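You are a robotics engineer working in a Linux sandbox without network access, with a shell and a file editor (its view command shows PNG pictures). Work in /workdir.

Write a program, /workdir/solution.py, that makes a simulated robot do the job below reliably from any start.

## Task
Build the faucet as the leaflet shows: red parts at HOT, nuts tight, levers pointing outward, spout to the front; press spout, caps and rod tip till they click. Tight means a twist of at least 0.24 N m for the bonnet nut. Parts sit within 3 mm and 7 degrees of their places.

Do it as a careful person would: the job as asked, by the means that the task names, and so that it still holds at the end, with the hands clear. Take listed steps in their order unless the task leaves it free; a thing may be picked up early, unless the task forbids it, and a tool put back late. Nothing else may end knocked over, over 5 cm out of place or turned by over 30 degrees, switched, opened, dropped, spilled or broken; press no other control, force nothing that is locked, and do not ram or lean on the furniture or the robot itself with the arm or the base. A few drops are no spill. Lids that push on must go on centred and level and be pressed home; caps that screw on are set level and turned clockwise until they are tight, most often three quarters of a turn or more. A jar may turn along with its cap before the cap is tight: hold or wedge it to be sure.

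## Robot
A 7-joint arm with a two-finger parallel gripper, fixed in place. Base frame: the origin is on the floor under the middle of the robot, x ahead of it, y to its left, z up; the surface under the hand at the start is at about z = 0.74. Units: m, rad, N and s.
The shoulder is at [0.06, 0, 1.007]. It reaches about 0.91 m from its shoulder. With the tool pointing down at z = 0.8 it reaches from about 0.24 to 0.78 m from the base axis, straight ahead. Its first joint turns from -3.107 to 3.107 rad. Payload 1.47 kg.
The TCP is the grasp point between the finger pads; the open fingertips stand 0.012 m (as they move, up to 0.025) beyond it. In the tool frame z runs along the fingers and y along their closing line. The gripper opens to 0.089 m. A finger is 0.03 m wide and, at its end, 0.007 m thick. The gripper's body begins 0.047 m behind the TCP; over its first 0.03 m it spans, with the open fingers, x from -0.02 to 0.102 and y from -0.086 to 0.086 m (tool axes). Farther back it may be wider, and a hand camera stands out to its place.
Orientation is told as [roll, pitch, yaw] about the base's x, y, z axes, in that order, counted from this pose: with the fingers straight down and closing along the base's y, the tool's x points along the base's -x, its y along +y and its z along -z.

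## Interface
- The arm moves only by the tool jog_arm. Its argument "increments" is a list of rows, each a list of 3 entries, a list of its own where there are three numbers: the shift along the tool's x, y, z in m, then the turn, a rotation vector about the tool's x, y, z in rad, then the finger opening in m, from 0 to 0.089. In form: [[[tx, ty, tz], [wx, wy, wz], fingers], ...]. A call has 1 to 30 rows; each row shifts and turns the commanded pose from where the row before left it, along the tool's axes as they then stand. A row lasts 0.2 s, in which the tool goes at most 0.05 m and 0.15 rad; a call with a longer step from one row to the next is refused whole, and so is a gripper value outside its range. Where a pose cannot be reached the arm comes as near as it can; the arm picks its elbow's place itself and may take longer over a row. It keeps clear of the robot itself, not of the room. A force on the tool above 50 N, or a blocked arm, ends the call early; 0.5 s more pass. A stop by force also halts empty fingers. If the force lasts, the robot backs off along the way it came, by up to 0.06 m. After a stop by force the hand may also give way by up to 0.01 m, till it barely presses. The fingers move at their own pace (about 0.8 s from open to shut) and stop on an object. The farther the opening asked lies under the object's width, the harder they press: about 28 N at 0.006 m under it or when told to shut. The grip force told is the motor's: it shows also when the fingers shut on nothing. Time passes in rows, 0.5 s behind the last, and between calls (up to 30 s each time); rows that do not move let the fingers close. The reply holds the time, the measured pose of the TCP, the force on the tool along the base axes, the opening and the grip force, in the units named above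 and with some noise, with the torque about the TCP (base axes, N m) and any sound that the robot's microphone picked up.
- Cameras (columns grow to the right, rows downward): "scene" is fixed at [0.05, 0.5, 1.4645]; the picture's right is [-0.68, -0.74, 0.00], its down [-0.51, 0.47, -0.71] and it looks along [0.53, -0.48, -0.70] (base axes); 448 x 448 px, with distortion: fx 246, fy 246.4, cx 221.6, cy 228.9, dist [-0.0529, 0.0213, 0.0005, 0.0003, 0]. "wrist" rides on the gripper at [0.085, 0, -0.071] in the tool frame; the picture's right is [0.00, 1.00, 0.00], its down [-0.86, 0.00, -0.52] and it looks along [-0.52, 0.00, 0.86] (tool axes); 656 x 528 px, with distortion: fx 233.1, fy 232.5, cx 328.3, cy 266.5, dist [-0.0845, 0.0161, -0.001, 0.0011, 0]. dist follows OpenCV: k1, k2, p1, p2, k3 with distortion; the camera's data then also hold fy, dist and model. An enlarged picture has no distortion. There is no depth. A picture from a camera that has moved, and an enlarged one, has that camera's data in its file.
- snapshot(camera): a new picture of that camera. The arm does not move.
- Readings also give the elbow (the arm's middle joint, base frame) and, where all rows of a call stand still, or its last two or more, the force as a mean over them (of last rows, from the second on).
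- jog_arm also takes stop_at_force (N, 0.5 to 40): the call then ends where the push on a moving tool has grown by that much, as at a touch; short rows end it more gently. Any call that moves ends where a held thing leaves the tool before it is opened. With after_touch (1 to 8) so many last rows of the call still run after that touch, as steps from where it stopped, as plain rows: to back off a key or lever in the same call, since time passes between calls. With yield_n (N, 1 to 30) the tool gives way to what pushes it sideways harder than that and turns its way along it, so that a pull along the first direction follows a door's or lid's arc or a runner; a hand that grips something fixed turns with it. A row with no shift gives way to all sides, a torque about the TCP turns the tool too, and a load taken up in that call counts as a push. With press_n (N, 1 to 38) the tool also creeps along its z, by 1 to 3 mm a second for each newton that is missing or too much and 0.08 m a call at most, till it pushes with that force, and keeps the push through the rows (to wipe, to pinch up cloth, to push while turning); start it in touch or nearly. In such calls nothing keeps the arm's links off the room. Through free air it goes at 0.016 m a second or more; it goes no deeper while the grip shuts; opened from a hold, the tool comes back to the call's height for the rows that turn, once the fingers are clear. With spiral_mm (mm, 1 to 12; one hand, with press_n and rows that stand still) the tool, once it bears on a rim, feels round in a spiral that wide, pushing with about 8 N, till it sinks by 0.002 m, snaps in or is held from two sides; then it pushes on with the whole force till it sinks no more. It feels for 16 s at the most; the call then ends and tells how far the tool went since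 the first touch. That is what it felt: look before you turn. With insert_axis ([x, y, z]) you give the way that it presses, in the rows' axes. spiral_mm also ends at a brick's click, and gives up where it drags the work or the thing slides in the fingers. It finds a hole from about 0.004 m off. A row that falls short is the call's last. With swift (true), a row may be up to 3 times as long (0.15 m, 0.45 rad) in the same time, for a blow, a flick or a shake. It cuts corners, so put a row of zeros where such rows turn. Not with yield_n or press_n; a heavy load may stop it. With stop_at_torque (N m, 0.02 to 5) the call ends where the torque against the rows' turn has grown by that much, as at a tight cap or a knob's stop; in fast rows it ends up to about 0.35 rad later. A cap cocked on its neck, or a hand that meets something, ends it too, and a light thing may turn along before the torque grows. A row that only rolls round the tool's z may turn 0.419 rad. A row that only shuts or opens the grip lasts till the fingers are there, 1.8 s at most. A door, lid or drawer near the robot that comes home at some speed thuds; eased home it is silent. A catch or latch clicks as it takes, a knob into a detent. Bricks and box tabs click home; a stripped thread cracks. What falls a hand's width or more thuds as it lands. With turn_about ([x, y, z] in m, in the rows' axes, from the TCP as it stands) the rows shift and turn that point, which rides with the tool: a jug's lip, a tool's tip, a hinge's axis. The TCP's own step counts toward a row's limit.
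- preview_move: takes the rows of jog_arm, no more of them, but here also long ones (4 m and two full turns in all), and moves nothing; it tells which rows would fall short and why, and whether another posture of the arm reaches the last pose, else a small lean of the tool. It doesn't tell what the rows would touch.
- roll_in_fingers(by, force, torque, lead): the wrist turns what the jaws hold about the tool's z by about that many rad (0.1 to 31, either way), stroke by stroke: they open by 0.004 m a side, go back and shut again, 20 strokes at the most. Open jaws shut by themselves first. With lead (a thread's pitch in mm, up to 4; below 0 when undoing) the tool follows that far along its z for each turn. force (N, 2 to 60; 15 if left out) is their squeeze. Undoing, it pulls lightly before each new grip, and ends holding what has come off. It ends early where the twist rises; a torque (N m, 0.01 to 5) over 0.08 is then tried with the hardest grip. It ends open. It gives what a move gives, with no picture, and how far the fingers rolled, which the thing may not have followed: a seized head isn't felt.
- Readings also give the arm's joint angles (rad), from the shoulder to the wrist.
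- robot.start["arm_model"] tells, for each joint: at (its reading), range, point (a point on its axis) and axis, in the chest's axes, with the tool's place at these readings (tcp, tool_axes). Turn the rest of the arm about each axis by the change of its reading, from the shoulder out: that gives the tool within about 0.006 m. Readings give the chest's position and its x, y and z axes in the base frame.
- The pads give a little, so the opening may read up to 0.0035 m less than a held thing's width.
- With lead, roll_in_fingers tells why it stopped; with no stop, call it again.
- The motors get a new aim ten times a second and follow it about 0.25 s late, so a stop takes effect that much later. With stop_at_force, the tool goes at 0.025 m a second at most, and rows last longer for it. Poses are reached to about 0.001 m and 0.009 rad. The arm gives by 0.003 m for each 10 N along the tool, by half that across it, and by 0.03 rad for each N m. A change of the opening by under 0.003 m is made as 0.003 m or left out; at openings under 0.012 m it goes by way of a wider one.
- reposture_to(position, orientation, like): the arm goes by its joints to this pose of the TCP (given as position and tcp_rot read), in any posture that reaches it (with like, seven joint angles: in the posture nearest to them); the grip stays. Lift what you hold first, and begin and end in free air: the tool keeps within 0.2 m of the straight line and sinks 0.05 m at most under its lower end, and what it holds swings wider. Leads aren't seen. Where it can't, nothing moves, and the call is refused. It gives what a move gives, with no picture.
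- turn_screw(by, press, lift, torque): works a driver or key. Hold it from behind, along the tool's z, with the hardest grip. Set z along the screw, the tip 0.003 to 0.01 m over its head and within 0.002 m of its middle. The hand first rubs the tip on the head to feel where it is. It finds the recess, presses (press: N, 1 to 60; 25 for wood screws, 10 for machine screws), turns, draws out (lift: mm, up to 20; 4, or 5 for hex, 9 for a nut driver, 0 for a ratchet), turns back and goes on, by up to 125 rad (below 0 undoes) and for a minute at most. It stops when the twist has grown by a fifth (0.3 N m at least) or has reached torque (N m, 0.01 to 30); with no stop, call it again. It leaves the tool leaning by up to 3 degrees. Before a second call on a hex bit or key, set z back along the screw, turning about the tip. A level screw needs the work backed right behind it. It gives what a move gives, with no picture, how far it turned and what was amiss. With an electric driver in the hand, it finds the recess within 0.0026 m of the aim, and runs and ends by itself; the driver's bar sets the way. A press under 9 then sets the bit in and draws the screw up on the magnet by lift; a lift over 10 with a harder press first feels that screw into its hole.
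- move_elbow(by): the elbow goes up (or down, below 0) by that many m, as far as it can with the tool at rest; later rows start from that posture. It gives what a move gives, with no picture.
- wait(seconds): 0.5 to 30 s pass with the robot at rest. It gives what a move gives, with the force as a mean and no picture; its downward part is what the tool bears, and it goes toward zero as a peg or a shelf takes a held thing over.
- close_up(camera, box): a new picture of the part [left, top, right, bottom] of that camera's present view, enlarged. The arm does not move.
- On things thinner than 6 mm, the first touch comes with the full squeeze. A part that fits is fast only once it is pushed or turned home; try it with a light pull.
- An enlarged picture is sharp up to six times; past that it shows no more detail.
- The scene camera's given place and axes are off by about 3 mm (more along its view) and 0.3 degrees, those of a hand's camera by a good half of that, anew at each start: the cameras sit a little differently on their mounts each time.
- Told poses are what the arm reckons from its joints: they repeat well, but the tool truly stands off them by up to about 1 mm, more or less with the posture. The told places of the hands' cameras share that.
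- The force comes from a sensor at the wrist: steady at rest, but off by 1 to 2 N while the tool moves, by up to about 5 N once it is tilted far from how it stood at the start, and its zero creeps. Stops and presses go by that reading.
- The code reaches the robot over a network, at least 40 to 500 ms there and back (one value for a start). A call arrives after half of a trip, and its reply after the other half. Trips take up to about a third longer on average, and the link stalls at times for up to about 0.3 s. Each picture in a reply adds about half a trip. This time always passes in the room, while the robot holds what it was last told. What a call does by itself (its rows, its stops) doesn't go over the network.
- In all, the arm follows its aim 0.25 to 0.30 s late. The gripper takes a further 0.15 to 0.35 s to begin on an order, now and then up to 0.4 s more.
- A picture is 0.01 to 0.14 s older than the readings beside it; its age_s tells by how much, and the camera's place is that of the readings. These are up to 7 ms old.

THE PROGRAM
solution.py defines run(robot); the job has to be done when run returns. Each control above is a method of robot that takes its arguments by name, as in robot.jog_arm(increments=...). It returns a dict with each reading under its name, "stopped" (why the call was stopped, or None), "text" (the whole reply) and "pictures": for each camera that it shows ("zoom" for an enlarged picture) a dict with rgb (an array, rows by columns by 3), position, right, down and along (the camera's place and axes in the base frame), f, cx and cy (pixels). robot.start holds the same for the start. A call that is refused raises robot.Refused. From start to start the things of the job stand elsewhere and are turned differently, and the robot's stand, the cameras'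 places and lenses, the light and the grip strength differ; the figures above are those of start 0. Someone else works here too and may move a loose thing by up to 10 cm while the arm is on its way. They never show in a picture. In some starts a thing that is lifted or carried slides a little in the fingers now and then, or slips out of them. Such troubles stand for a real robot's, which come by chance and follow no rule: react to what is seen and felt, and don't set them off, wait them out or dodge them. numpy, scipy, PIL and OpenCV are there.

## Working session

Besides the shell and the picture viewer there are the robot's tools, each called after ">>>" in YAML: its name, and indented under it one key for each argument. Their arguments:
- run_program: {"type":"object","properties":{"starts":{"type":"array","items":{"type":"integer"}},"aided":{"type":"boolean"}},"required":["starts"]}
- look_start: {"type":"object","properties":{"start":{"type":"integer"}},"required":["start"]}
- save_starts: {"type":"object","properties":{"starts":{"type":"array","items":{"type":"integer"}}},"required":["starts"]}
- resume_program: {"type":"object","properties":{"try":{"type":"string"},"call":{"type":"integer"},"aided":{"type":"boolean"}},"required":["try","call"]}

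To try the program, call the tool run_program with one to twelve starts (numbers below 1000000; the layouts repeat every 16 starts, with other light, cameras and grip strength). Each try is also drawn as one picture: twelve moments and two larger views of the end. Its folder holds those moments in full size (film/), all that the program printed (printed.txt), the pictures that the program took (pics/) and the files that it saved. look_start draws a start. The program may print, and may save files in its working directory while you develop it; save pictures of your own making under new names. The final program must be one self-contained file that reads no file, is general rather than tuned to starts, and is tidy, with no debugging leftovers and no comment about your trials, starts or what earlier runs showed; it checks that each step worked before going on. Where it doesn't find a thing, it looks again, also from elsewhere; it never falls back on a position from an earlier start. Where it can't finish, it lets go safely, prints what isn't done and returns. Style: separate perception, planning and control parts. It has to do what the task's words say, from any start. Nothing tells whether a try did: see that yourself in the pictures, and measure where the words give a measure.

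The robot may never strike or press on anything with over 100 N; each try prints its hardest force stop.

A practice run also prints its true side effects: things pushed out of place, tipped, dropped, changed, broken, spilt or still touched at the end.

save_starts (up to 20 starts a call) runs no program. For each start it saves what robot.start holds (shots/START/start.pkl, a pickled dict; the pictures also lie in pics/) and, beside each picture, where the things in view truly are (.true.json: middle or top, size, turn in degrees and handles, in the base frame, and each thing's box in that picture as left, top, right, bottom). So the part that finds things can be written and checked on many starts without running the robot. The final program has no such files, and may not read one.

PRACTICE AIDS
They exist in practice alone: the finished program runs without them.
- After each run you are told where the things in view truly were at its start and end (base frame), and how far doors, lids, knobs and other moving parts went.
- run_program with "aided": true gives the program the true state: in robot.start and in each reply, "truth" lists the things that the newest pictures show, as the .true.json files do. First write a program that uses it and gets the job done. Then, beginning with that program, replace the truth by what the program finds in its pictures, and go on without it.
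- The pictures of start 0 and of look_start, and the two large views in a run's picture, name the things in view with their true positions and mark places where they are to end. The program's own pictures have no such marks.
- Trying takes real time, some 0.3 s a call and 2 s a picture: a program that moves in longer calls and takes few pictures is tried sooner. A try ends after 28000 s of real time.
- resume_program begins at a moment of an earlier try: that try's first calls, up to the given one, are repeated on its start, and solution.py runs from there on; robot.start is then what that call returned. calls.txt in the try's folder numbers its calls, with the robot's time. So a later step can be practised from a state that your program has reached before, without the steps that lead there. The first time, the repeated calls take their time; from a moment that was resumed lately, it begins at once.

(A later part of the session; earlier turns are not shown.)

```bash
cd /workdir; cat src/c_search.py; cat src/e_control.py
```

```text
@dataclass(eq=False)
class Part:
    """A part or a holder on the bench; it is `sure` once it has been seen clearly."""
    kind: Kind
    pose: Pose
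    score: float = 0.0
    sure: bool = False
    seated: bool = False

    @property
    def centre(self):
        return self.pose(self.kind.mesh.centre)

    def overlaps(self, things):
        """Whether this part and one of the things would take up the same room."""
        mine = self.pose(self.kind.mesh.surface)
        for mesh, pose in things:
            other = pose(mesh.surface)
            top = max(min(mine[:, 2].max(), other[:, 2].max()), mine[:, 2].min(), other[:, 2].min())
            a, b = (cKDTree(points[points[:, 2] <= top, :2]) for points in (mine, other))
            if max((a.query(b.data)[0] < 2.5 * MM).mean(), (b.query(a.data)[0] < 2.5 * MM).mean()) > 0.35:
                return True
        return False


def colour_mask(view, colour, mat, things):
    """Where the picture shows one of the parts' colours, leaving out the known things."""
    here, around = (tints(cv2.medianBlur(view.rgb, size)) for size in (3, 101))
    red, blue, light = np.moveaxis(here - [*mat.tint[:2], 0], -1, 0)
    shade = light / np.maximum(around[..., 2], 0.01)
    odd = (np.linalg.norm((here - around)[..., :2], axis=-1) > 0.05) | (shade > 1.25) | (shade < 0.55)
    table = (np.linalg.norm((here - mat.table_tint)[..., :2], axis=-1) < 0.13) & (light > 0.6 * mat.table_tint[2])
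    bare = (np.hypot(red, blue) < 0.05) & (abs(light / mat.tint[2] - 1) < 0.25)
    hidden = mat.hides_deck(view)
    odd = hidden | odd & ~np.where(mat.covers(view.on_level(np.indices(view.size).T, mat.frame.t[2])), bare, table)
    masks = {"red": (red > 0.5) & (blue > -0.3),
             "blue": (blue > 0.3) & (red < 0.05),
             "brass": odd & (blue < np.interp(light, [0.7, 0.95], [-0.45, 0.15])),
             "black": odd & (light < 0.75 * mat.tint[2]) & (blue > -0.03),
             "wood": odd & (red > 0.26) & (red < 0.55) & (blue > -0.45),
             "dark": shade < 0.75,
             "chrome": odd}
    known = view.silhouette(thing for thing in (*things, *view.blockers) if thing[0] is not SLAB)
    free = ~known & (hidden | ~view.silhouette([(SLAB, mat.deck)]))
    return np.pad(cv2.GaussianBlur(np.float32(masks[colour] * free), (0, 0), 3)[1:-1, 1:-1], 1)


def attitudes(kind, tilts):
    """The poses in which a part rests on a level surface at some tilts in degrees, centred over the origin."""
    poses = []
    for tilt in tilts:
        sides = kind.sides if tilt % 180 == 0 else 1
        for yaw in np.arange(0, 360 / sides, 15) if sides else [0]:
            pose = Pose(R=turn(Z * yaw * DEG) @ turn(X * tilt * DEG))
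            poses.append(pose.shifted(-pose(kind.mesh.centre) * [1, 1, 0] - Z * pose(kind.mesh.vertices)[:, 2].min()))
    return poses


def marked(view, mask, points):
    """How many of the points show in the picture, and how many of those lie in the mask."""
    pixels = np.clip(np.round(view.project(points)).astype(int), 0, view.size - 1)
    return np.array([view.shows(points).sum(-1), mask[pixels[..., 1], pixels[..., 0]].sum(-1)])


def proposals(views, masks, marks, poses, spots, count):
    """Shifts the poses to those of the spots at which the pictures show the marks' colour."""
    seen, tally = [view.shows(spots, -30) for view in views], np.zeros((2, len(poses), len(spots)), np.float32)
    for k, pose in enumerate(poses):
        for view, mask, inside in zip(views, masks, seen):
            tally[:, k, inside] += marked(view, mask, spots[inside, None] + pose(marks))
    shares = tally[1] / (np.maximum(tally[0], len(marks)) + 1)
    found = []
    while len(found) < count and shares.max() > 0.25:
        k, spot = np.unravel_index(shares.argmax(), shares.shape)
        found.append(poses[k].shifted(spots[spot]))
        alike = [np.trace(pose.R.T @ poses[k].R) > 2.7 for pose in poses]
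        shares[np.ix_(alike, np.linalg.norm(spots - spots[spot], axis=1) < 0.013)] = 0
    return found


def leanings(mesh, pose, pivot, mat):
    """The pose as it would rest, and the ways in which it could lean over an edge of the mat or the deck there."""
    outward, distance = mat.nearest_edge(pose(mesh.centre))
    tilts = np.array([0, 6, 12, 17, 23, 31, 41] if distance < min(mesh.radius, 0.04) + 8 * MM else [0]) * DEG
    return [mat.rest(mesh, pose.turned(np.cross(Z, outward) * tilt, pivot)) for tilt in tilts]


def find_parts(views, kind, mat, spots, things, lying):
    """Candidates for upright or lying parts of a kind at the spots, scored by outline and colour."""
    colour, marks = kind.look(lying)
    masks = [colour_mask(view, colour, mat, things) for view in views]
    mesh = Mesh(*kind.mesh.stacks, *kind.holder.mesh.stacks) if kind.holder and not lying else kind.mesh
    spots, poses = np.c_[spots[:, :2], mat.height_at(spots)], attitudes(kind, kind.falls if lying else [0])
    turns, matches, found = np.array([-5, 0, 5] if kind.sides or lying else [0]) * DEG, [], []
    for rough in proposals(views, masks, marks, poses, spots, 300 if colour == "chrome" else 80):
        centre = rough(marks.mean(0))
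        off_middle = np.array([abs(view.project(centre) / view.size - 0.5).max() for view in views])
        showing = np.flatnonzero(off_middle <= max(off_middle.min(), 0.45))
        coarse = [views[k].coarse(centre, 0.9 * MM) for k in showing]
        poses = [pose for angle in turns for pose in leanings(mesh, rough.turned(Z * angle, centre), centre, mat)]
        for score, pose in search(coarse, mesh, poses, disc(0.009 + mesh.radius / 9, 1.1 * MM)):
            pose = mat.rest(mesh, pose)
            if mat.hover(mesh, pose) < (5 if lying else 3.5) * MM:
                matches.append((score, pose, showing, coarse))
                break
    for _, pose, showing, coarse in sorted(matches, key=lambda match: -match[0])[:4 * kind.count + 10]:
        spread = [0.003, 0.003, 0.0005, 0.03, 0.03, 0.1]
        pose, score = refine([views[k] for k in showing], mesh, pose, spread, reaches=(8, 5, 3, 3))
        coloured = max(marked(views[k], masks[k], pose(marks))[1] for k in showing)
        clear = np.mean([view.match(mesh, pose, np.zeros((1, 3)), 200) for view in coarse])
        found.append(Part(kind, pose, (score / 2 + clear) * min(0.7 + coloured / len(marks), 1)))
    return sorted(found, key=lambda part: -part.score)


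def fit_nearby(view, mesh, pose):
    """The pose of a thing whose place is known to a few millimetres and whose height is known, and its score."""
    found = search([view.coarse(pose.t, 0.3 * MM)], mesh, [pose], disc(3 * MM, 0.3 * MM))[0][1]
    return best(refine([view], mesh, start, [0.8 * MM, 0.8 * MM, 0, 0, 0, 0.015]) for start in (pose, found))


def best(fits):
    return max(fits, key=lambda fit: fit[1])


def fit_askew(views, mesh, poses, radius, heights):
    """The pose and score of a part that is propped up on something, tipped from one of the poses."""
    tips = [Z * 0] + [turn(Z * a) @ X * tilt * DEG for tilt in (9, 18, 28) for a in np.arange(8) * np.pi / 4]
    poses = [pose.turned(tip, pose(mesh.centre)) for tip in tips for pose in poses]
    shifts = (disc(radius, 1 * MM)[:, None] + np.arange(*heights, 1.3 * MM)[:, None] * Z).reshape(-1, 3)
    found = search([view.coarse(poses[0].t, 0.7 * MM) for view in views], mesh, poses, shifts)
    return best(refine(views, mesh, pose, [0.002, 0.002, 0.002, 0.08, 0.08, 0.1], reaches=(8, 5, 3))
                for _, pose in found[:4])


def fit_on_post(views, kind, seat):
    """The pose and score of a part that is on its post but may have stopped short or askew."""
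    turns = np.arange(0, 360 / kind.sides, 15) * DEG if kind.sides else [0]
    return fit_askew(views, kind.mesh, [seat.turned(Z * angle) for angle in turns], 4 * MM, (-6 * MM, 32 * MM))


def fit_in_hand(view, kind, hand, held):
    """The pose of a held part in the tool's frame, and its score. It may have slid and swung between the pads."""
    mesh, spread = kind.mesh, np.array([0.8 * MM, 0.5 * MM, 0.8 * MM, 0.01, 0.02, 0.02])
    pose, score = refine([view], mesh, hand @ held, spread, hand.R, reaches=(12, 6, 3))
    pivot = held(Z * np.mean(kind.band) * MM)
    for widest, slide, grain in ((24, 0.012, 0.6 * MM), (180, 0.006 + mesh.radius / 3, 0.9 * MM)):
        poses = [hand @ held.turned(Y * angle * DEG, pivot) for angle in np.arange(-widest, widest + 1, 3)]
        slides = disc(slide, grain)[:, [0, 2, 1]] @ hand.R.T
        for _, slid in search([view.coarse(pose(mesh.centre), 0.75 * grain)], mesh, poses, slides)[:3]:
            slid, slid_score = refine([view], mesh, slid, spread * [2, 1, 2, 1, 3, 1], hand.R, reaches=(8, 5, 3))
            if slid_score > score + 0.04:
                pose, score = slid, slid_score
        if score > 0.48:
            break
    return hand.inverse() @ pose, score


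def levelled(kind, pose, pivot):
    """The nearest pose in which the part would rest on a level surface."""
    tilt = min(abs(np.array([0, *kind.falls])) * DEG, key=lambda tilt: abs(tilt - pose.tilt))
    return pose.turned(unit(swing(Z, pose.axis)) * (tilt - pose.tilt), pivot)


def fit_resting(views, kind, guess, mat):
    """The precise pose of a part that rests near a guessed pose, and the share of its outline that was found."""
    mesh, pivot = kind.mesh, guess(kind.marks.mean(0))
    level = levelled(kind, guess, pivot)
    turns = np.array([-8, -4, 0, 4, 8] if kind.sides or np.sin(level.tilt) > 0.5 else [0]) * DEG
    poses = [pose for angle in turns for pose in leanings(mesh, level.turned(Z * angle, pivot), pivot, mat)]
    coarse, fits = [view.coarse(pivot, 0.55 * MM) for view in views], []
    for _, pose in search(coarse, mesh, [guess, *poses], disc(0.012, 0.7 * MM))[:5]:
        loose = 0.06 if np.sin(pose.tilt) > 0.09 or kind.sides == 1 else 0.02
        pose, score = refine(views, mesh, pose, [0.003, 0.003, 0.001, loose, loose, 0.1], reaches=(8, 5, 3))
        fits.append((pose, score - max(mat.hover(mesh, pose) - 1.5 * MM, 0) / (30 * MM)))
    return best(fits)


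def fit_loose(views, kind, guess, mat, things, fallen):
    """The pose and score of a loose part in close pictures. One that may have fallen is tried in all attitudes,
    and the one that explains the most edges wins."""
    def explained(fit):
        return (fit[1] - 0.3) * sum(len(np.unique(view.outline(mesh, fit[0], 900)[1] // 3, axis=0)) for view in views)

    mesh, fits = kind.mesh, [fit_resting(views, kind, guess, mat)]
    if fits[0][1] > 0.55 and (kind.sides or not fallen):
        return fits[0]
    coarse, spots = [view.coarse(guess.t, 0.6 * MM) for view in views], guess(mesh.centre) + disc(0.03, 4 * MM)
    others = find_parts(coarse, kind, mat, spots, things, False)[:2]
    others += find_parts(coarse, kind, mat, spots, things, True)[:4] if fallen and kind.falls else []
    fits += [fit_resting(views, kind, other.pose, mat) for other in others]
    if fallen and best(fits)[1] < 0.6:
        starts = [levelled(kind, pose, pose(mesh.centre)) for pose, _ in sorted(fits, key=explained)]
        for start in {round(start.tilt, 1): start for start in starts}.values():
            pose, score = fit_askew(views, mesh, [start], 8 * MM, (-8 * MM, 12 * MM))
            fits.append((pose, score - 0.06))
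    if fallen and kind.falls and not kind.sides:
        pose = max(fits, key=explained)[0]
        flipped = pose.turned(unit(swing(Z, pose.axis)) * np.pi, pose(mesh.centre))
        fits.append(fit_resting(views, kind, mat.rest(mesh, flipped), mat))
    return max(fits, key=explained)


# ======================================================================================================
# Control
# ======================================================================================================

class Trouble(Exception):
    """A step did not go as planned."""


class Dropped(Trouble):
    """The part has left the fingers."""


class FellShort(Trouble):
    """The arm did not get to where it was sent."""


class Arm:
    """Moves the arm and the fingers, and keeps the latest readings."""
    GIVE = 0.6 * MM  # how far the tool yields to a newton

    def __init__(self, robot):
        self.robot, self.opening, self.holding, self.clicks = robot, WIDEST, None, 0
        self.zero = np.zeros(3)
        self.note(robot.start)

    def note(self, reply, aim=None):
        """Takes in a reply. The joints move in small jumps, so a small miss shifts the aim only in part."""
        self.reply, self.width = reply, reply["grip_width"]
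        self.pose = Pose(reply["position"], Rotation.from_euler("xyz", reply["tcp_rot"]).as_matrix() @ DOWNWARD)
        self.force = np.array(reply.get("mean force", reply["contact_force"])) - self.zero
        self.clicks += any(word in str(reply.get("heard")) for word in ("snap", "click"))
        if aim is None or reply.get("stopped") or np.linalg.norm(self.pose.t - aim.t) > 1.3 * MM:
            self.aim = self.pose
        else:
            self.aim = aim.shifted(0.5 * (self.pose.t - aim.t)).turned(0.5 * turn_vector(self.pose.R @ aim.R.T))
        if self.holding and self.width < max(self.holding - 6 * MM, self.holding / 2):
            self.holding = None
            raise Dropped("the part left the fingers")

    def command(self, control, aim=None, **arguments):
        try:
            self.note(control(**arguments), aim)
        except self.robot.Refused as refusal:
            raise Trouble(f"the robot refused a move ({refusal})") from refusal

    def rows(self, poses):
        return [[(a.R.T @ (b.t - a.t)).tolist(), turn_vector(a.R.T @ b.R).tolist(), float(self.opening)]
                for a, b in zip([self.aim, *poses], poses)]

    def near(self, pose, distance):
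        return np.linalg.norm(self.pose.t - pose.t) < distance and np.trace(self.pose.R.T @ pose.R) > 2.998

    def follow(self, poses, **guards):
        """Runs through the poses. Returns False if the move was stopped on the way or fell short."""
        for k in range(0, len(poses), 30):
            batch = poses[k:k + 30]
            self.command(self.robot.jog_arm, batch[-1], increments=self.rows(batch), **guards)
            if self.reply["stopped"] or not self.near(batch[-1], 4 * MM):
                return False
        return True

    def path(self, *waypoints, step=0.04):
        poses, here = [], self.aim
        roll = wrap(roll_of(here) + self.reply["joint angles"][6]) - self.reply["joint angles"][6]
        for there in waypoints:
            leg, roll = between(here, there, roll, step)
            poses, here = poses + leg, there
        return poses

    def move(self, *waypoints, step=0.04):
        """Moves through free air."""
        if self.follow(self.path(*waypoints, step=step)):
            return
        goal = waypoints[-1]
        if self.reply["stopped"] or np.linalg.norm(self.pose.t - goal.t) > 0.02 or not self.follow(self.path(goal)):
            raise FellShort(f"the arm fell short ({self.reply['stopped'] or 'out of reach'})")

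    @property
    def wound_up(self):
        """The arm picks its elbow's place itself, and over many moves that may carry a joint to its stop."""
        return abs(self.reply["joint angles"][2]) > 1.4

    def unwind(self):
        """Goes high up and takes a posture with the elbow on top."""
        heading = np.clip(azimuth(self.pose.t), -1.6, 1.6)
        home = lookout(heading)
        self.rise(max(1.0 - self.pose.t[2], 0.01))
        self.follow(self.path(home))
        self.command(self.robot.reposture_to, position=home.t.tolist(), like=[float(heading), 0, 0, 1.8, 0, 1.4, 0],
                     orientation=Rotation.from_matrix(home.R @ DOWNWARD).as_euler("xyz").tolist())

    def settle(self, goal, point=np.zeros(3)):
        """Brings a point of the tool's frame precisely to its place, and zeroes the force there."""
        for _ in range(4):
            self.move(goal)
            miss = goal.inverse()(self.pose(point))
            if np.linalg.norm(miss[:2] - point[:2]) < 0.4 * MM and abs(miss[2] - point[2]) < 0.8 * MM:
                break
        self.zero, self.force = self.zero + self.force, np.zeros(3)

    def lower(self, goal):
        """Moves a load through air that should be free. Returns False if it met something."""
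        return self.follow(self.path(goal, step=5 * MM), stop_at_force=6)

    def feel(self, goal, force=4, step=1.5 * MM):
        """Moves gently to the goal. Returns False if the tool touched something on the way."""
        return self.follow(self.path(goal, step=step), stop_at_force=force) and np.linalg.norm(self.force) < force

    def press(self, force, until=lambda: False):
        """Pushes straight down with a rising force until `until` holds, then takes the load off again.
        Under load the arm bends outward, which the steps take back."""
        line = commanded = self.aim
        outward = unit((line.t - SHOULDER) * [1, 1, 0])
        for _ in range(14 + int(force / 2)):
            load = self.force[2]
            if load > force - 1 or until():
                break
            down = np.clip((force - load) * self.GIVE, 1 * MM, 3.5 * MM if load > 3 else 2 * MM)
            aside = 0.7 * (line.t - self.pose.t + self.force * self.GIVE) * [1, 1, 0]
            aside -= outward * 0.3 * down * (load > 1.5)
            goal = self.aim.shifted(aside - Z * down).turned(0.7 * turn_vector(line.R @ self.pose.R.T))
            commanded = commanded @ self.aim.inverse() @ goal
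            self.follow(self.path(goal, step=2 * MM))
            if self.reply["stopped"]:
                commanded = self.pose
                break
        rest = line.shifted(Z * (self.pose.t[2] - line.t[2]))
        self.aim = commanded
        self.follow(self.path(rest, step=4 * MM))

    def rise(self, height):
        self.follow(self.path(self.aim.shifted(Z * height), step=0.015))

    def back_off(self):
        """Lets go of whatever the fingers touch and draws the hand back."""
        self.set_fingers(self.width + 8 * MM if self.opening < self.width - 1 * MM else self.opening)
        self.follow(self.path(self.aim.shifted(-self.aim.axis * 0.045), step=0.015))

    def set_fingers(self, opening):
        self.opening, self.holding = float(np.clip(opening, 0, WIDEST)), None
        self.follow([self.aim] * 2)

    def grip(self, width):
        """Shuts the fingers. Returns whether they stopped on a thing of that width."""
        self.set_fingers(0)
        if width - 4.5 * MM < self.width < width + 2.5 * MM:
            self.holding = self.width
        return bool(self.holding)

    def screw(self, pitch, torque):
        """Turns what lies between the fingers clockwise. Returns whether it came up tight."""
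        for _ in range(6):
            self.command(self.robot.roll_in_fingers, by=12, force=25, torque=torque, lead=pitch)
            self.opening = self.width
            if "twist" in str(self.reply["stopped"]) and abs(self.reply["fingers rolled"]) < 0.15:
                return True
        return False
```

```bash
cd /workdir; cat src/d_planning.py
```

```text
# ======================================================================================================
# Planning
# ======================================================================================================

SHOULDER = np.array([0.06, 0, 1.007])
DOWNWARD = np.diag([-1.0, 1, -1])


def azimuth(point):
    point = np.asarray(point)
    return np.arctan2(point[..., 1], point[..., 0] - SHOULDER[0])


def hand_pose(t, roll=0.0, lean=np.zeros(3)):
    """A tool pose: pointing down with its camera outward, then rolled about the vertical, then leaned."""
    return Pose(t, turn(lean) @ turn(Z * (azimuth(t) + np.pi + roll)) @ DOWNWARD)


def lookout(heading):
    """A tool pose high over the table."""
    return hand_pose([SHOULDER[0] + 0.47 * np.cos(heading), 0.47 * np.sin(heading), 1.1])


def lean_of(hand):
    return swing(-Z, hand.axis)


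def roll_of(hand):
    side = hand.R[..., 0]
    level = side + (hand.axis - Z) * side[..., 2:] / np.maximum(1 - hand.axis[..., 2:], 1e-6)
    return wrap(np.arctan2(level[..., 1], level[..., 0]) - azimuth(hand.t))


def between(start, goal, roll, step):
    """Poses from start to goal that keep the last joint off its stops, and the roll at their end."""
    lean, last_lean, last_roll = lean_of(start), lean_of(goal), roll_of(goal)
    if abs(wrap(last_roll - roll)) < 0.2:
        last_roll = roll + wrap(last_roll - roll)
    for count in itertools.count(1 + int(np.linalg.norm(goal.t - start.t) / step)):
        poses = [hand_pose(start.t + u * (goal.t - start.t), roll + u * (last_roll - roll),
                           lean + u * (last_lean - lean)) for u in np.linspace(0, 1, count + 1)]
        if all(np.trace(a.R.T @ b.R) > 1 + 2 * np.cos(0.14) for a, b in zip(poses, poses[1:])):
            return poses[1:], last_roll


def within_reach(hand):
    """The wrist's centre lies on a circle around the tool's axis; the arm has to span the way to it."""
    x, y, z = np.einsum("...ji,...j->i...", hand.R, SHOULDER - hand.t)
    span = np.hypot(np.hypot(x, y) - 0.076, z + 0.2467)
    return (0.2 < span) & (span < 0.635) & (abs(roll_of(hand)) < 2.25) & (hand.axis[..., 2] < -0.33)


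def strain(hand):
    """A cost for how awkward it is for the arm to get to a pose from above; infinite where it cannot."""
    roll, lean = abs(roll_of(hand)), np.arccos(np.clip(-hand.axis[..., 2], -1, 1))
    cost = 0.1 * roll + np.maximum(roll - 1.8, 0) + 0.5 * lean + 1.5 * np.maximum(lean - 0.5, 0)
    return np.where(within_reach(hand) & within_reach(hand.shifted(0.03 * (Z - hand.axis))), cost, np.inf)


def box_points(boxes, shares):
    """Points of the boxes, at the given shares of their extents."""
    shares = np.array(list(itertools.product(shares, repeat=3)))
    return (boxes[:, None, :, 0] + shares * np.diff(boxes)[:, None, :, 0]).reshape(-1, 3)


def gaps_to_boxes(points, boxes):
    """How far each point stays outside each box."""
    return np.maximum(boxes[:, :, 0] - points[:, None], points[:, None] - boxes[:, :, 1]).max(-1)


class Obstacles:
    """What the hand has to keep clear of: the table, the mat, the deck, the leaflet's board, and things."""

    def __init__(self, mat, deck, boards, things):
        self.mat, self.deck, self.floor = mat, deck, mat.frame.t[2]
        self.points = np.vstack([np.zeros((1, 3))] + [pose(mesh.surface) for mesh, pose in things])
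        depth, length = mat.half
        self.blocks = [(pose.inverse(), np.array(extents, float)) for pose, extents in (
            (mat.frame, [[(-2, 2), (-2, 2), (-1, -MAT_THICKNESS)], [(-depth, depth), (-length, length), (-1, 0)]]),
            (deck, [[(-x, x), (-y, y), (-1, z)] for x, y, z in DECK_BLOCKS]),
            *((board @ BOARD_FACE, [[(-0.008, 0.2), (-0.218, 0.218), (-0.1, 0.305)]]) for board in boards))]

    def room_at(self, spots):
        """How far spots are from the things, from the deck and from the mat's edges."""
        taken = cKDTree(np.vstack([self.points, self.deck(SLAB.surface)])[:, :2])
        return np.minimum(taken.query(spots[:, :2])[0], -beyond_edges(self.mat.frame, self.mat.half, spots).max(-1))

    def clearance(self, hand, opening):
        """The hand's least distance to the blocks and to the things. Its body counts as 5 mm thicker."""
        boxes = hand_boxes(opening) * MM
        boxes[8:] += [-5 * MM, 5 * MM]
        samples, near = hand(box_points(boxes, (0, 0.5, 1))), hand.inverse()(self.points)
        near = near[(abs(near[:, :2]) < 0.12).all(1) & (near[:, 2] < 0.05)]
        return (min(gaps_to_boxes(back(samples), extents).min() for back, extents in self.blocks),
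                gaps_to_boxes(near, boxes).min(initial=0.02))

    def top_along(self, start, goal, width):
        """The height of the tallest thing within a strip between two points."""
        way, points = (goal - start)[:2], self.points[:, :2] - start[:2]
        share = np.clip(points @ way / (way @ way + 1e-9), 0, 1)
        inside = np.linalg.norm(points - share[:, None] * way, axis=1) < width
        return self.points[inside, 2].max(initial=self.floor + 0.045)

    def hide(self, eye, point, radius):
        """Whether a thing stands in the line of sight to a ball."""
        sight = unit(eye - point)
        rays = self.points - point
        return bool(((np.linalg.norm(np.cross(rays, sight), axis=1) < 7 * MM) & (rays @ sight > radius)).any())


def plan_view(obstacles, mount, opening, point, radius, distance, roll, slant):
    """A tool pose from which the camera sees a ball, as near to the wished one as room and reach allow."""
    outward = np.cross(unit((point - SHOULDER) * [1, 1, 0]), Z)
    options = itertools.product((0, 0.2, 0.4, 0.6), (1, 1.25, 1.5), (0, 0.4, -0.4, 0.8, -0.8, 1.3, -1.3))
    fallback = None
    for lean, farther, aside in sorted(options, key=lambda o: 2 * o[0] + 3 * o[1] + abs(o[2])):
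        hand = hand_pose(point, roll + aside, outward * lean)
        hand = hand.shifted(hand.R @ (distance * farther * np.array([np.sin(slant), 0, -np.cos(slant)]) - mount.t))
        if within_reach(hand) and min(obstacles.clearance(hand, opening)) > 0.012:
            if not obstacles.hide(hand(mount.t), point, radius):
                return hand
            fallback = fallback or hand
    return fallback


def inset(along, lean, aside, depth):
    """How far points along a part's axis lie inside the pads' edges, in mm."""
    return np.minimum(15 - abs(aside + along * np.sin(lean)), depth + along * np.cos(lean))


def holds(kind):
    """Ways to have a part's axis between the pads: a cost, the fingers' lean from the axis, and a point of the
    axis by its height and by how far it lies off the pads' middle and behind their tips, in mm."""
    low, high = kind.band
    for lean, aside, rise in itertools.product(np.array([0, 8, -8, 16, -16, 24, -24, 33, -33, 45, -45]) * DEG,
                                               (0, 6, -6, 10.5, -10.5), (0, 1.5, 3.5, 7, 12)):
        touching = min(high - low - rise, (15 - aside * np.sign(lean)) / (abs(np.sin(lean)) + 1e-9))
        if touching > 4.4:
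            yield 0.04 * abs(aside) + 0.03 * rise + 0.15 * max(9 - touching, 0), lean, low + rise, aside, 0
    along = np.linspace(low - high, high - low, 20) / 2
    for lean, side, aside, depth in itertools.product(np.arange(45, 158, 11.25) * DEG, (1, -1),
                                                      (0, 5, -5, 9, -9, 11.5, -11.5, 13), (1.4, 2.6, 4.5, 7, 11)):
        inside = inset(along, lean, aside, depth)
        if (inside > 0).mean() * (high - low) > 4.4:
            firm = np.clip(inside / 4, 0, 1).mean() * (high - low)
            yield (0.15 * max(9 - firm, 0) + 0.03 * max(16 - firm, 0) + 0.02 * abs(aside) + 0.03 * (11 - depth),
                   side * lean, (low + high) / 2, side * aside, depth)


def spans_band(kind, lean, height, aside, depth):
    """Whether the pads cover a part's band in a hold, and little of the thicker foot under it."""
    (low, high), along = kind.band, np.arange(-40, 40, 0.5)
    covered = height + along[inset(along, lean, aside, depth) >= 0]
    return low - 5.5 < covered.min() < low + 3.5 and covered.max() >= high


def spins(kind):
    """The turns about its axis from which a part can be gripped."""
    return [upright([0, 0, 0], angle) for angle in np.arange(0, 360, 90 if kind.sides else 10) * DEG]


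@cache
def grips(kind):
    """Ways to hold a part, as a stack of tool poses in the part's frame, and a cost for how poor each hold is.
    The spins of one hold follow each other."""
    costs, poses, turns = [], [], spins(kind)
    boxes = np.vstack([hand_boxes((kind.width + spare) * MM) for spare in (0, 14)]) * MM
    boxes[:, ::2] += np.array([-2.5, 2.5]) * MM * kind.heavy
    points = kind.mesh.surface[::1 if kind.heavy else len(kind.mesh.surface) // 500 + 1]
    for cost, lean, height, aside, depth in holds(kind):
        if kind.heavy and not spans_band(kind, lean, height, aside, depth):
            continue
        R = turn(Y * lean) @ DOWNWARD
        grip = Pose(Z * height * MM - R @ [aside * MM, 0, fingertips(kind.width * MM) - depth * MM], R)
        for spin in turns:
            pose = spin @ grip
            if kind.sides or spin is turns[0]:
                clear = gaps_to_boxes(pose.inverse()(points), boxes).min() > -0.8 * MM
            if clear:
                costs.append(cost + 2.5 * min(abs(lean), 0.8))
                poses.append(pose)
    return Pose([pose.t for pose in poses], [pose.R for pose in poses]), np.array(costs)


def bottom(kind, pose):
    return pose(kind.mesh.vertices)[:, 2].min()


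def grip_costs(obstacles, kind, pose):
    """The strain of each grip on a part at a pose; infinite where the hand would be in the ground."""
    hands = pose @ grips(kind)[0]
    corners = box_points(hand_boxes(kind.width * MM)[[0, 4, -1]] * MM, (0, 1))
    fit = (hands.R[:, 2] @ corners.T).min(1) + hands.t[:, 2] > min(obstacles.floor, bottom(kind, pose))
    costs = np.full(len(fit), np.inf)
    costs[fit] = strain(hands[fit])
    return costs


def fall_costs(kind, seats):
    """A cost for letting go of a part higher up than at the lowest of the seats."""
    heights = np.array([bottom(kind, seat) for seat in seats])
    return 0.05 * (heights - heights.min()) / MM


def room_for(obstacles, kind, hand, margin=1.1 * MM):
    """A cost for the lack of room, and the finger opening, for taking or leaving a part with the hand at a pose.
    Returns None if the hand does not fit in."""
    width, options = kind.width * MM, []
    if obstacles.clearance(hand, width - 3 * MM)[0] < margin:
        return None
    for spare, cost in ((14 * MM, 0), (8 * MM, 0.35)):
        if min(obstacles.clearance(hand, width + spare)) > margin:
            room = min(obstacles.clearance(hand.shifted(-hand.axis * 6 * MM), width + spare))
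            options.append((cost + 0.25 * max(6 - room / MM, 0), width + spare))
    return min(options, default=None)


def plan_seat(obstacles, kind, grip, seats):
    """Which of the seats suits a held part best, and the opening to let go with. None if none does."""
    turns = [Pose()] if kind.sides else spins(kind)
    options = [(strain(seat @ spin @ grip) + fall, seat @ spin)
               for seat, fall in zip(seats, fall_costs(kind, seats)) for spin in turns]
    plan, limit = None, np.inf
    for cost, seat in sorted(options, key=lambda option: option[0]):
        room = cost < limit and room_for(obstacles, kind, seat @ grip, margin=-1 * MM)
        if room and cost + room[0] < limit:
            plan, limit = (seat, room[1]), cost + room[0]
    return plan


@dataclass
class Transfer:
    """How to take a part, and the seats that it is taken for."""
    cost: float
    grip: Pose
    opening: float
    seats: list


def plan_transfer(obstacles, kind, pose, seats, shunned=(), limit=np.inf):
    """The best way to take a part so that it can be brought to one of the seats; a round part may arrive in any
    spin. Hand orientations near the shunned ones cost extra. Returns None if no way costs less than the limit."""
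    @cache
    def arrival(hold):
        options = at_seats[:, hold]
        for index in np.argsort(options, axis=None)[:16]:
            seat, spin = divmod(index, alike)
            if options[seat, spin] < np.inf and room_for(obstacles, kind, seats[seat] @ stack[hold * alike + spin]):
                return options[seat, spin]
        return np.inf

    if not seats:
        return None
    (stack, costs), alike, transfer = grips(kind), 1 if kind.sides else len(spins(kind)), None
    at_seats = np.array([(grip_costs(obstacles, kind, seat) + fall).reshape(-1, alike)
                         for seat, fall in zip(seats, fall_costs(kind, seats))], np.float32)
    costs = costs + grip_costs(obstacles, kind, pose)
    for hand in shunned:
        costs += ((pose.R @ stack.R) * hand.R).sum((1, 2)) > 1 + 2 * np.cos(25 * DEG)
    least = costs + np.repeat(at_seats.min((0, 2)), alike)
    for k in np.argsort(least):
        if least[k] >= limit:
            break
        cost = costs[k] + arrival(k // alike)
        room = cost < limit and room_for(obstacles, kind, pose @ stack[k])
        if room and cost + room[0] < limit:
            transfer, limit = Transfer(cost + room[0], stack[k], room[1], seats), cost + room[0]
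    return transfer


def releases(kind, rests):
    """Where a part may be let go to come to the rests: on the mat it can fall a little if the hand is in the way."""
    return [rest.shifted(Z * gap * MM) for rest in rests
            for gap in ([0] if kind.holder and rest.tilt < 0.1 else [0, 6, 12, 18])]


def plan_detour(obstacles, kind, pose, seats, rests, shunned):
    """The first transfer on a way to the seats that puts the part down at some of the rests, or None."""
    for _ in range(3):
        onward, limit = [], np.inf
        for rest in rests:
            transfer = plan_transfer(obstacles, kind, rest, seats, limit=limit)
            if transfer:
                onward, limit = [*onward, (transfer.cost, rest)], min(limit, transfer.cost + 0.5)
        good = [rest for cost, rest in onward if cost < limit]
        seats, rests = releases(kind, good), [rest for rest in rests if rest not in good]
        transfer = plan_transfer(obstacles, kind, pose, seats, shunned)
        if transfer:
            return transfer
    return None


def plan_shove(obstacles, kind, pose):
    """Where the shut fingers start and end to shove a part into the open, or None.
    A lever that lies on its side is shoved across, so that it falls flat."""
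    points, aim, plans = pose(kind.mesh.surface), pose(Z * np.mean(kind.band) * MM), []
    height = points[:, 2].min() + min(0.7 * np.ptp(points[:, 2]), 0.015) + fingertips(0)
    for angle, aside in itertools.product(np.arange(0, 360, 15) * DEG, (0, 0.007, -0.007, 0.012, -0.012)):
        way, left, _ = turn(Z * angle).T
        ahead = (points - aim)[abs((points - aim) @ left - aside) < 0.016] @ way
        spot = np.r_[(aim + left * aside + way * (ahead.min() - 0.011))[:2], height]
        start = hand_pose(spot, wrap(angle + np.pi / 2 - azimuth(spot), np.pi))
        end = start.shifted(way * 0.03)
        useful = kind.mesh is not LEVER or abs(way @ pose.axis) > 0.9 * np.sin(pose.tilt) - 0.05
        if useful and all(within_reach(hand) and min(obstacles.clearance(hand, 0)) > MM for hand in (start, end)):
            room = [obstacles.room_at(points[::10] + way * step) for step in (0.012, 0.026)]
            plans.append((np.min(room) + np.mean(room) - abs(aside), start, end))
    return max(plans, key=lambda plan: plan[0])[1:] if plans else None


def free_spot(obstacles):
    """The place on the mat with the most room around it, rather near the robot than far."""
    mat = obstacles.mat
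    spots = grid(mat.frame, *(np.arange(0.03 - half, half - 0.03, 0.01) for half in mat.half)).reshape(-1, 3)
    distances = np.linalg.norm((spots - SHOULDER)[:, :2], axis=1)
    return spots[np.argmax(obstacles.room_at(spots) - 0.3 * np.maximum(distances - 0.55, 0))]


def plan_way(obstacles, start, goal, opening, sweep):
    """Waypoints that go up, across above everything on the way, and down. `sweep` tells how far below the TCP
    a held part could hang. Near the end of the arm's reach the way up bends inward."""
    below = box_points(hand_boxes(opening) * MM, (0, 1))
    hang = max(-(below @ hand.R[2]).min() for hand in (start, *between(start, goal, roll_of(start), 1)[0]))
    height = obstacles.top_along(start.t, goal.t, 0.2) + max(hang, sweep) + 0.018
    ends = []
    for hand in (start, goal):
        top = hand.shifted(Z * max(height - hand.t[2], 0))
        for _ in range(8):
            if within_reach(hand_pose(top.t, 0, lean_of(top))):
                break
            top = top.shifted(unit((SHOULDER - top.t) * [1, 1, 0]) * 0.01)
        ends.append(top)
    return [*ends, goal]
```

```bash
cd /workdir; sed -n 1,310p src/f_job.py
```

```text
# ======================================================================================================
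# The job: keeping track of the bench
# ======================================================================================================

class Bench:
    """Knows where everything is, and moves the camera about to find out."""

    def __init__(self, robot):
        self.robot, self.arm = robot, Arm(robot)
        self.eye = Eye(robot, self.arm)
        self.mat = self.deck = self.boards = self.valves = None
        self.parts, self.fixtures = [], []
        self.leads = {}  # for each kind, the runners-up of the last search
        self.decoys = []  # kinds and places that looked right from afar but not from near
        self.shunned = []  # hand poses with which the present step has been tried
        self.toppled = {KINDS["spout"]}  # kinds of which a part may be lying

    def things(self, but=None):
        return self.fixtures + [(part.kind.mesh, part.pose) for part in self.parts if part is not but]

    def obstacles(self, but=None):
        return Obstacles(self.mat, self.deck, self.boards, self.things(but))

    def loose(self, kind):
        return [part for part in self.parts if part.kind is kind and not part.seated]

    def missing(self, kind):
        return kind.count - sum(part.kind is kind for part in self.parts)

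    def place_deck(self, deck):
        self.deck, self.fixtures = deck, [(mesh, deck @ place) for mesh, place in FITTINGS.values()]

    def go(self, goal, part=None, sweep=0.0):
        """Takes the hand to the goal, over the things on the way. With a part it stays high above the goal."""
        def travel():
            way = plan_way(self.obstacles(part), arm.aim, goal, arm.opening, sweep)
            arm.move(*way[:2] if part else way, step=0.025 if part else 0.04)

        arm = self.arm
        if arm.wound_up and not part:
            arm.unwind()
        try:
            travel()
        except FellShort:
            if part and arm.reply["stopped"]:
                raise
            arm.unwind()
            travel()

    def see(self, mesh, pose, margin=0.012, but=None):
        """A picture of a thing from where the hand is now."""
        point = pose(mesh.centre)
        around = [(m, p) for m, p in self.things(but) if m is not mesh and np.linalg.norm(p(m.centre) - point) < 0.13]
        slab = [(SLAB, self.deck)] if point[2] < self.deck.t[2] + SLAB_TOP else []
        return self.eye.look(point, mesh.radius + margin, around + slab)

    def approach(self, point, radius, distance, roll, slant=0.55):
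        """Brings the camera to where it sees a ball around the point."""
        hand = plan_view(self.obstacles(), self.eye.mount, self.arm.opening, point, radius, distance, roll, slant)
        if hand is None:
            raise FellShort("there is no place to look from")
        self.go(hand)

    def find_deck(self):
        """Finds the mat, the deck and the leaflet's board, first with the scene's camera, then from above."""
        scene = View.of(self.robot.snapshot(camera="scene")["pictures"]["scene"])
        mat = find_mat(scene, TABLE_HEIGHT + MAT_THICKNESS)
        here = azimuth(mat.frame.t if mat else self.arm.pose.t)
        for heading in here + np.array([0, 0.3, -0.3, 0.7, -0.7, -1.2, -1.7]):
            self.arm.move(self.arm.aim.shifted(Z * max(1.06 - self.arm.aim.t[2], 0)), lookout(heading))
            wide = self.eye.wide()
            self.mat = find_mat(wide, TABLE_HEIGHT + MAT_THICKNESS)
            rough = self.mat and find_slab(wide, self.mat)
            if rough:
                view = self.eye.look(rough.t, 0.15)
                deck, score = fit_deck(view, rough)
                self.valves = red_side(view, deck)
                if score > 0.3 and self.valves:
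                    self.boards = find_board([scene, wide], deck)
                    return self.place_deck(deck)
        raise Trouble("the deck is not in sight")

    def touch_deck(self):
        """The height of the deck's foot, felt with the shut fingers on its top."""
        arm = self.arm
        arm.opening = 0.0
        spot = self.deck([0, 0.05, SLAB_TOP + fingertips(0)])
        hand = hand_pose(spot + Z * 8 * MM, wrap(self.deck.yaw - azimuth(spot)))
        self.go(hand)
        arm.settle(hand)
        if arm.feel(hand.shifted(-Z * 20 * MM), force=2.5, step=0.8 * MM):
            raise Trouble("the deck is not where it was seen")
        height = arm.pose.t[2] - fingertips(0) - SLAB_TOP
        arm.move(hand.shifted(Z * 0.04))
        arm.opening = WIDEST
        return height

    def calibrate(self):
        """Looks at the deck's fittings from all sides to learn how the camera sits on the hand."""
        height, sightings = self.touch_deck(), []
        plan = [("left", 0.18, -1.6, 0.6), ("left", 0.18, 0, 0.6), ("left", 0.18, 1.6, 0.6), ("stub", 0.3, 1.9, 0.3),
                ("stub", 0.18, 0.5, 0.6), ("stub", 0.3, -1.9, 0.5), ("right", 0.18, -1.6, 0.6),
                ("right", 0.18, 0, 0.6), ("right", 0.18, 1.6, 0.6)]
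        for name, distance, roll, slant in plan:
            mesh, place = FITTINGS[name]
            pose = self.deck @ place
            try:
                self.approach(pose(mesh.centre), mesh.radius, distance, roll, slant)
            except FellShort:
                continue
            view = self.see(mesh, pose, margin=0.008)
            pose = search([view.coarse(pose.t, 0.5 * MM)], mesh, [pose], disc(0.01, 0.7 * MM))[0][1]
            pose, score = refine([view], mesh, pose, [0.005, 0.005, 0.005, 0, 0, 0], reaches=(10, 5, 3, 3))
            if score > 0.55:
                sightings.append((self.arm.pose, place(mesh.centre), view.camera.inverse()(pose(mesh.centre))))
        if len(sightings) < 5:
            raise Trouble("the deck's fittings do not show clearly")
        self.eye.mount, deck = calibrate(sightings, self.eye.mount, self.deck, height)
        self.place_deck(deck)
        self.mat.frame.t[2] = deck.t[2]

    def overview(self, point, roll=0.0):
        self.arm.opening = WIDEST
        self.approach(point, 0.165, 0.4, wrap(self.deck.yaw - azimuth(point)) + roll, 0.35)
        return self.eye.look(point, 0.165)

    def rivals(self, part):
        """The things in whose place a part cannot be."""
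        return [thing for thing in self.things(part) if not part.kind.holder or thing[0] is not part.kind.holder.mesh]

    def plausible(self, part):
        return not part.overlaps(self.rivals(part)) and not any(
            kind is part.kind and np.linalg.norm(part.centre - at) < 0.015 for kind, at in self.decoys)

    def reject(self, part):
        self.parts = [other for other in self.parts if other is not part]
        self.decoys.append((part.kind, part.centre))

    def spot(self, views, spots, kinds):
        """Adds the missing parts that the pictures show at the spots."""
        for kind in filter(self.missing, kinds):
            known, fallen = self.rivals(Part(kind, Pose())), kind in self.toppled and kind.falls
            found = [part for lying in ([False, True] if fallen else [False])
                     for part in find_parts(views, kind, self.mat, spots, known, lying)]
            self.leads[kind] = []
            for part in sorted(found, key=lambda part: -part.score):
                if self.missing(kind) and part.score > 0.42 and self.plausible(part):
                    part.sure = part.score > 0.65 and not fallen
                    self.parts.append(part)
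                    self.note_holder(part)
                elif part.score > 0.33:
                    self.leads[kind].append(part)

    def note_holder(self, part):
        """A tall part that stands has its holder under it."""
        holder = part.kind.holder
        if holder and part.pose.tilt < 0.15 and part.sure and part.pose.t[2] < self.deck.t[2] + 0.01:
            beneath = [other for other in self.loose(holder) if np.linalg.norm(other.pose.t - part.pose.t) < 0.01]
            if beneath or self.missing(holder):
                self.parts = [other for other in self.parts if other not in beneath]
                self.parts.append(Part(holder, upright([*part.pose.t[:2], self.deck.t[2]]), sure=True))

    def survey(self, kinds, roll=0.0, reach=0.0):
        """Looks over the whole mat and the table around it, as far as `reach` more than usual."""
        (depth, length), frame, views = self.mat.half, self.mat.frame, []
        for x, y in ((-1, -1), (1, -1), (1, 0), (-1, 0), (-1, 1), (1, 1)):
            middle = frame([x * (depth * 0.6 + reach / 2), y * (length * 0.82 + reach), 0])
            with suppress(FellShort):
                views.append(self.overview(middle, roll))
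        if not views:
            raise Trouble("the arm cannot look over the mat")
        if self.mat.table_tint is None:
            self.mat = trim_mat(views, self.mat, self.deck)
        xs = np.arange(-depth - 0.06 - reach / 2, depth + 0.035 + reach, 5 * MM)
        ys = np.arange(-length - 0.08 - reach, length + 0.08 + reach, 5 * MM)
        self.spot(views, grid(self.mat.frame, xs, ys).reshape(-1, 3), kinds)

    def verify(self, kind):
        """Takes a close look at doubtful parts of a kind, then at the leads. Returns whether all are known."""
        for part in self.loose(kind):
            if not part.sure:
                self.locate(part)
        for lead in itertools.islice(filter(self.plausible, self.leads.pop(kind, [])), 5):
            if self.missing(kind):
                self.parts.append(lead)
                self.locate(lead)
        return not self.missing(kind)

    def look_for(self, kind, point=None):
        """Looks for the missing parts of a kind, first around the point, then everywhere."""
        for roll in (0, 1.3) if point is not None else ():
            if self.verify(kind):
                return
            point = np.array([*point[:2], self.deck.t[2]])
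            self.spot([self.overview(point, roll)], point + disc(0.14, 5 * MM), [kind])
        for roll, reach in ((0.7, 0), (-0.7, 0.08), (0, 0.16)):
            if self.verify(kind):
                return
            self.toppled.add(kind)
            self.survey([kind], roll, reach)
        if not self.verify(kind):
            self.decoys.clear()

    def take_stock(self):
        """Finds all loose parts anew, and makes sure of the tall ones first."""
        self.parts = [part for part in self.parts if part.seated or part.kind.name not in KINDS]
        self.survey(KINDS.values())
        for kind in sorted(KINDS.values(), key=lambda kind: -kind.mesh.radius):
            self.look_for(kind)
        for spout in self.loose(KINDS["spout"]):
            self.look_for(PEG, spout.centre)

    def prepare(self):
        """Finds the deck, calibrates the camera on it and takes stock of the parts."""
        for _ in range(3):
            try:
                self.find_deck()
                self.calibrate()
                return self.take_stock()
            except Trouble as trouble:
                print(f"Looking again: {trouble}")
        raise Trouble("the bench cannot be made out")

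    def close_views(self, mesh, pose, but=None):
        """Pictures of a thing from two sides."""
        views, self.arm.opening = [], WIDEST
        for roll in (0.9, -0.9) if roll_of(self.arm.aim) > 0 else (-0.9, 0.9):
            self.approach(pose(mesh.centre), mesh.radius, 0.19 + 0.7 * mesh.radius, roll)
            views.append(self.see(mesh, pose, margin=0.016, but=but))
        return views

    def locate(self, part):
        """Measures a loose part. If it is not there, forgets it and returns False."""
        kind, pose, score = part.kind, part.pose, 0.0
        with suppress(FellShort):
            views = self.close_views(kind.mesh, part.pose)
            pose, score = fit_loose(views, kind, part.pose, self.mat, self.rivals(part), kind in self.toppled)
        if score < (0.36 if kind.colour == "dark" and pose.tilt < 1 else 0.43):
            self.reject(part)
            return False
        part.pose, part.sure = pose, True
        self.note_holder(part)
        return True


# ======================================================================================================
# The job: the leaflet's steps
# ======================================================================================================

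@dataclass
class Step:
    """A part and its place: the fitting, its foot's height over the mat in mm, and its headings on the deck."""
    kind: str
    fitting: str
    height: float
    headings: tuple = (0,)
    finish: str = None
    sinks: float = 0  # how far it goes down when it is screwed or pressed home
    catches: float = 4  # how far over its place it stops, at the least, when it misses its way

    def __str__(self):
        return f"{self.kind} ({self.fitting})"


def leaflet(hot, cold):
    """The steps in their order, given which valve is the hot one and which the cold."""
    outward = {"left": (90,), "right": (-90,)}
    return [*(Step("ring", fitting, 20) for fitting in (hot, "stub", cold)),
            Step("red cartridge", hot, 24, (90, -90)), Step("blue cartridge", cold, 24, (90, -90)),
            *(Step("nut", valve, 40.9, finish="screw", sinks=4.7) for valve in (hot, cold)),
            *(Step("bell", valve, 30, catches=6) for valve in (hot, cold)),
            *(Step("lever", valve, 76, outward[valve], catches=8) for valve in (hot, cold)),
            Step("red cap", hot, 93.5, finish="push", sinks=1.5, catches=3.5),
            Step("blue cap", cold, 93.5, finish="push", sinks=1.5, catches=3.5),
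            Step("rod", "guide", 20, catches=10),
            Step("tip", "guide", 106.6, finish="push", sinks=1.6, catches=3),
            Step("spout", "stub", 31.5, (180,), finish="press", sinks=1.5, catches=8)]


class Handler:
    """Takes one part, carries it and sets it down."""
    NUDGES = [(0, 0, 0), (0.8, 0, 0), (-0.8, 0, 0), (0, 0.7, 0), (0, -0.7, 0), (0, 0, 4), (0, 0, -4), (1.6, 0, 0),
              (-1.6, 0, 0), (0.8, 0.8, 0), (-0.8, -0.8, 0), (0.8, -0.8, 0), (-0.8, 0.8, 0)]

    def __init__(self, bench, part):
        self.bench, self.arm, self.part, self.kind = bench, bench.arm, part, part.kind
        self.held = None  # the part's pose in the tool's frame

    def take(self, transfer):
        """Grips the part and lifts it."""
        bench, arm, part, kind = self.bench, self.arm, self.part, self.kind
        hand = part.pose @ transfer.grip
        back = fingertips(transfer.opening) - transfer.grip.inverse()(kind.mesh.vertices)[:, 2].min() + 0.018
        arm.opening = transfer.opening
        bench.shunned.append(hand)
        bench.go(hand.shifted(-hand.axis * back))
        pose, score = fit_nearby(bench.see(kind.mesh, part.pose), kind.mesh, part.pose)
        if score < 0.33:
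            raise Trouble(f"the {kind.name} has moved")
        part.pose, hand = pose, pose @ transfer.grip
        arm.settle(hand.shifted(-hand.axis * (back - 0.012)))
        if not arm.feel(hand, step=3 * MM):
            if not arm.near(hand, 1.5 * MM):
                raise Trouble(f"something is in the way at the {kind.name}")
            arm.move(arm.aim.shifted(Z * 1 * MM))
        if not arm.grip(kind.width * MM):
            raise Trouble(f"the fingers missed the {kind.name}")
        held = arm.pose.inverse() @ part.pose
```

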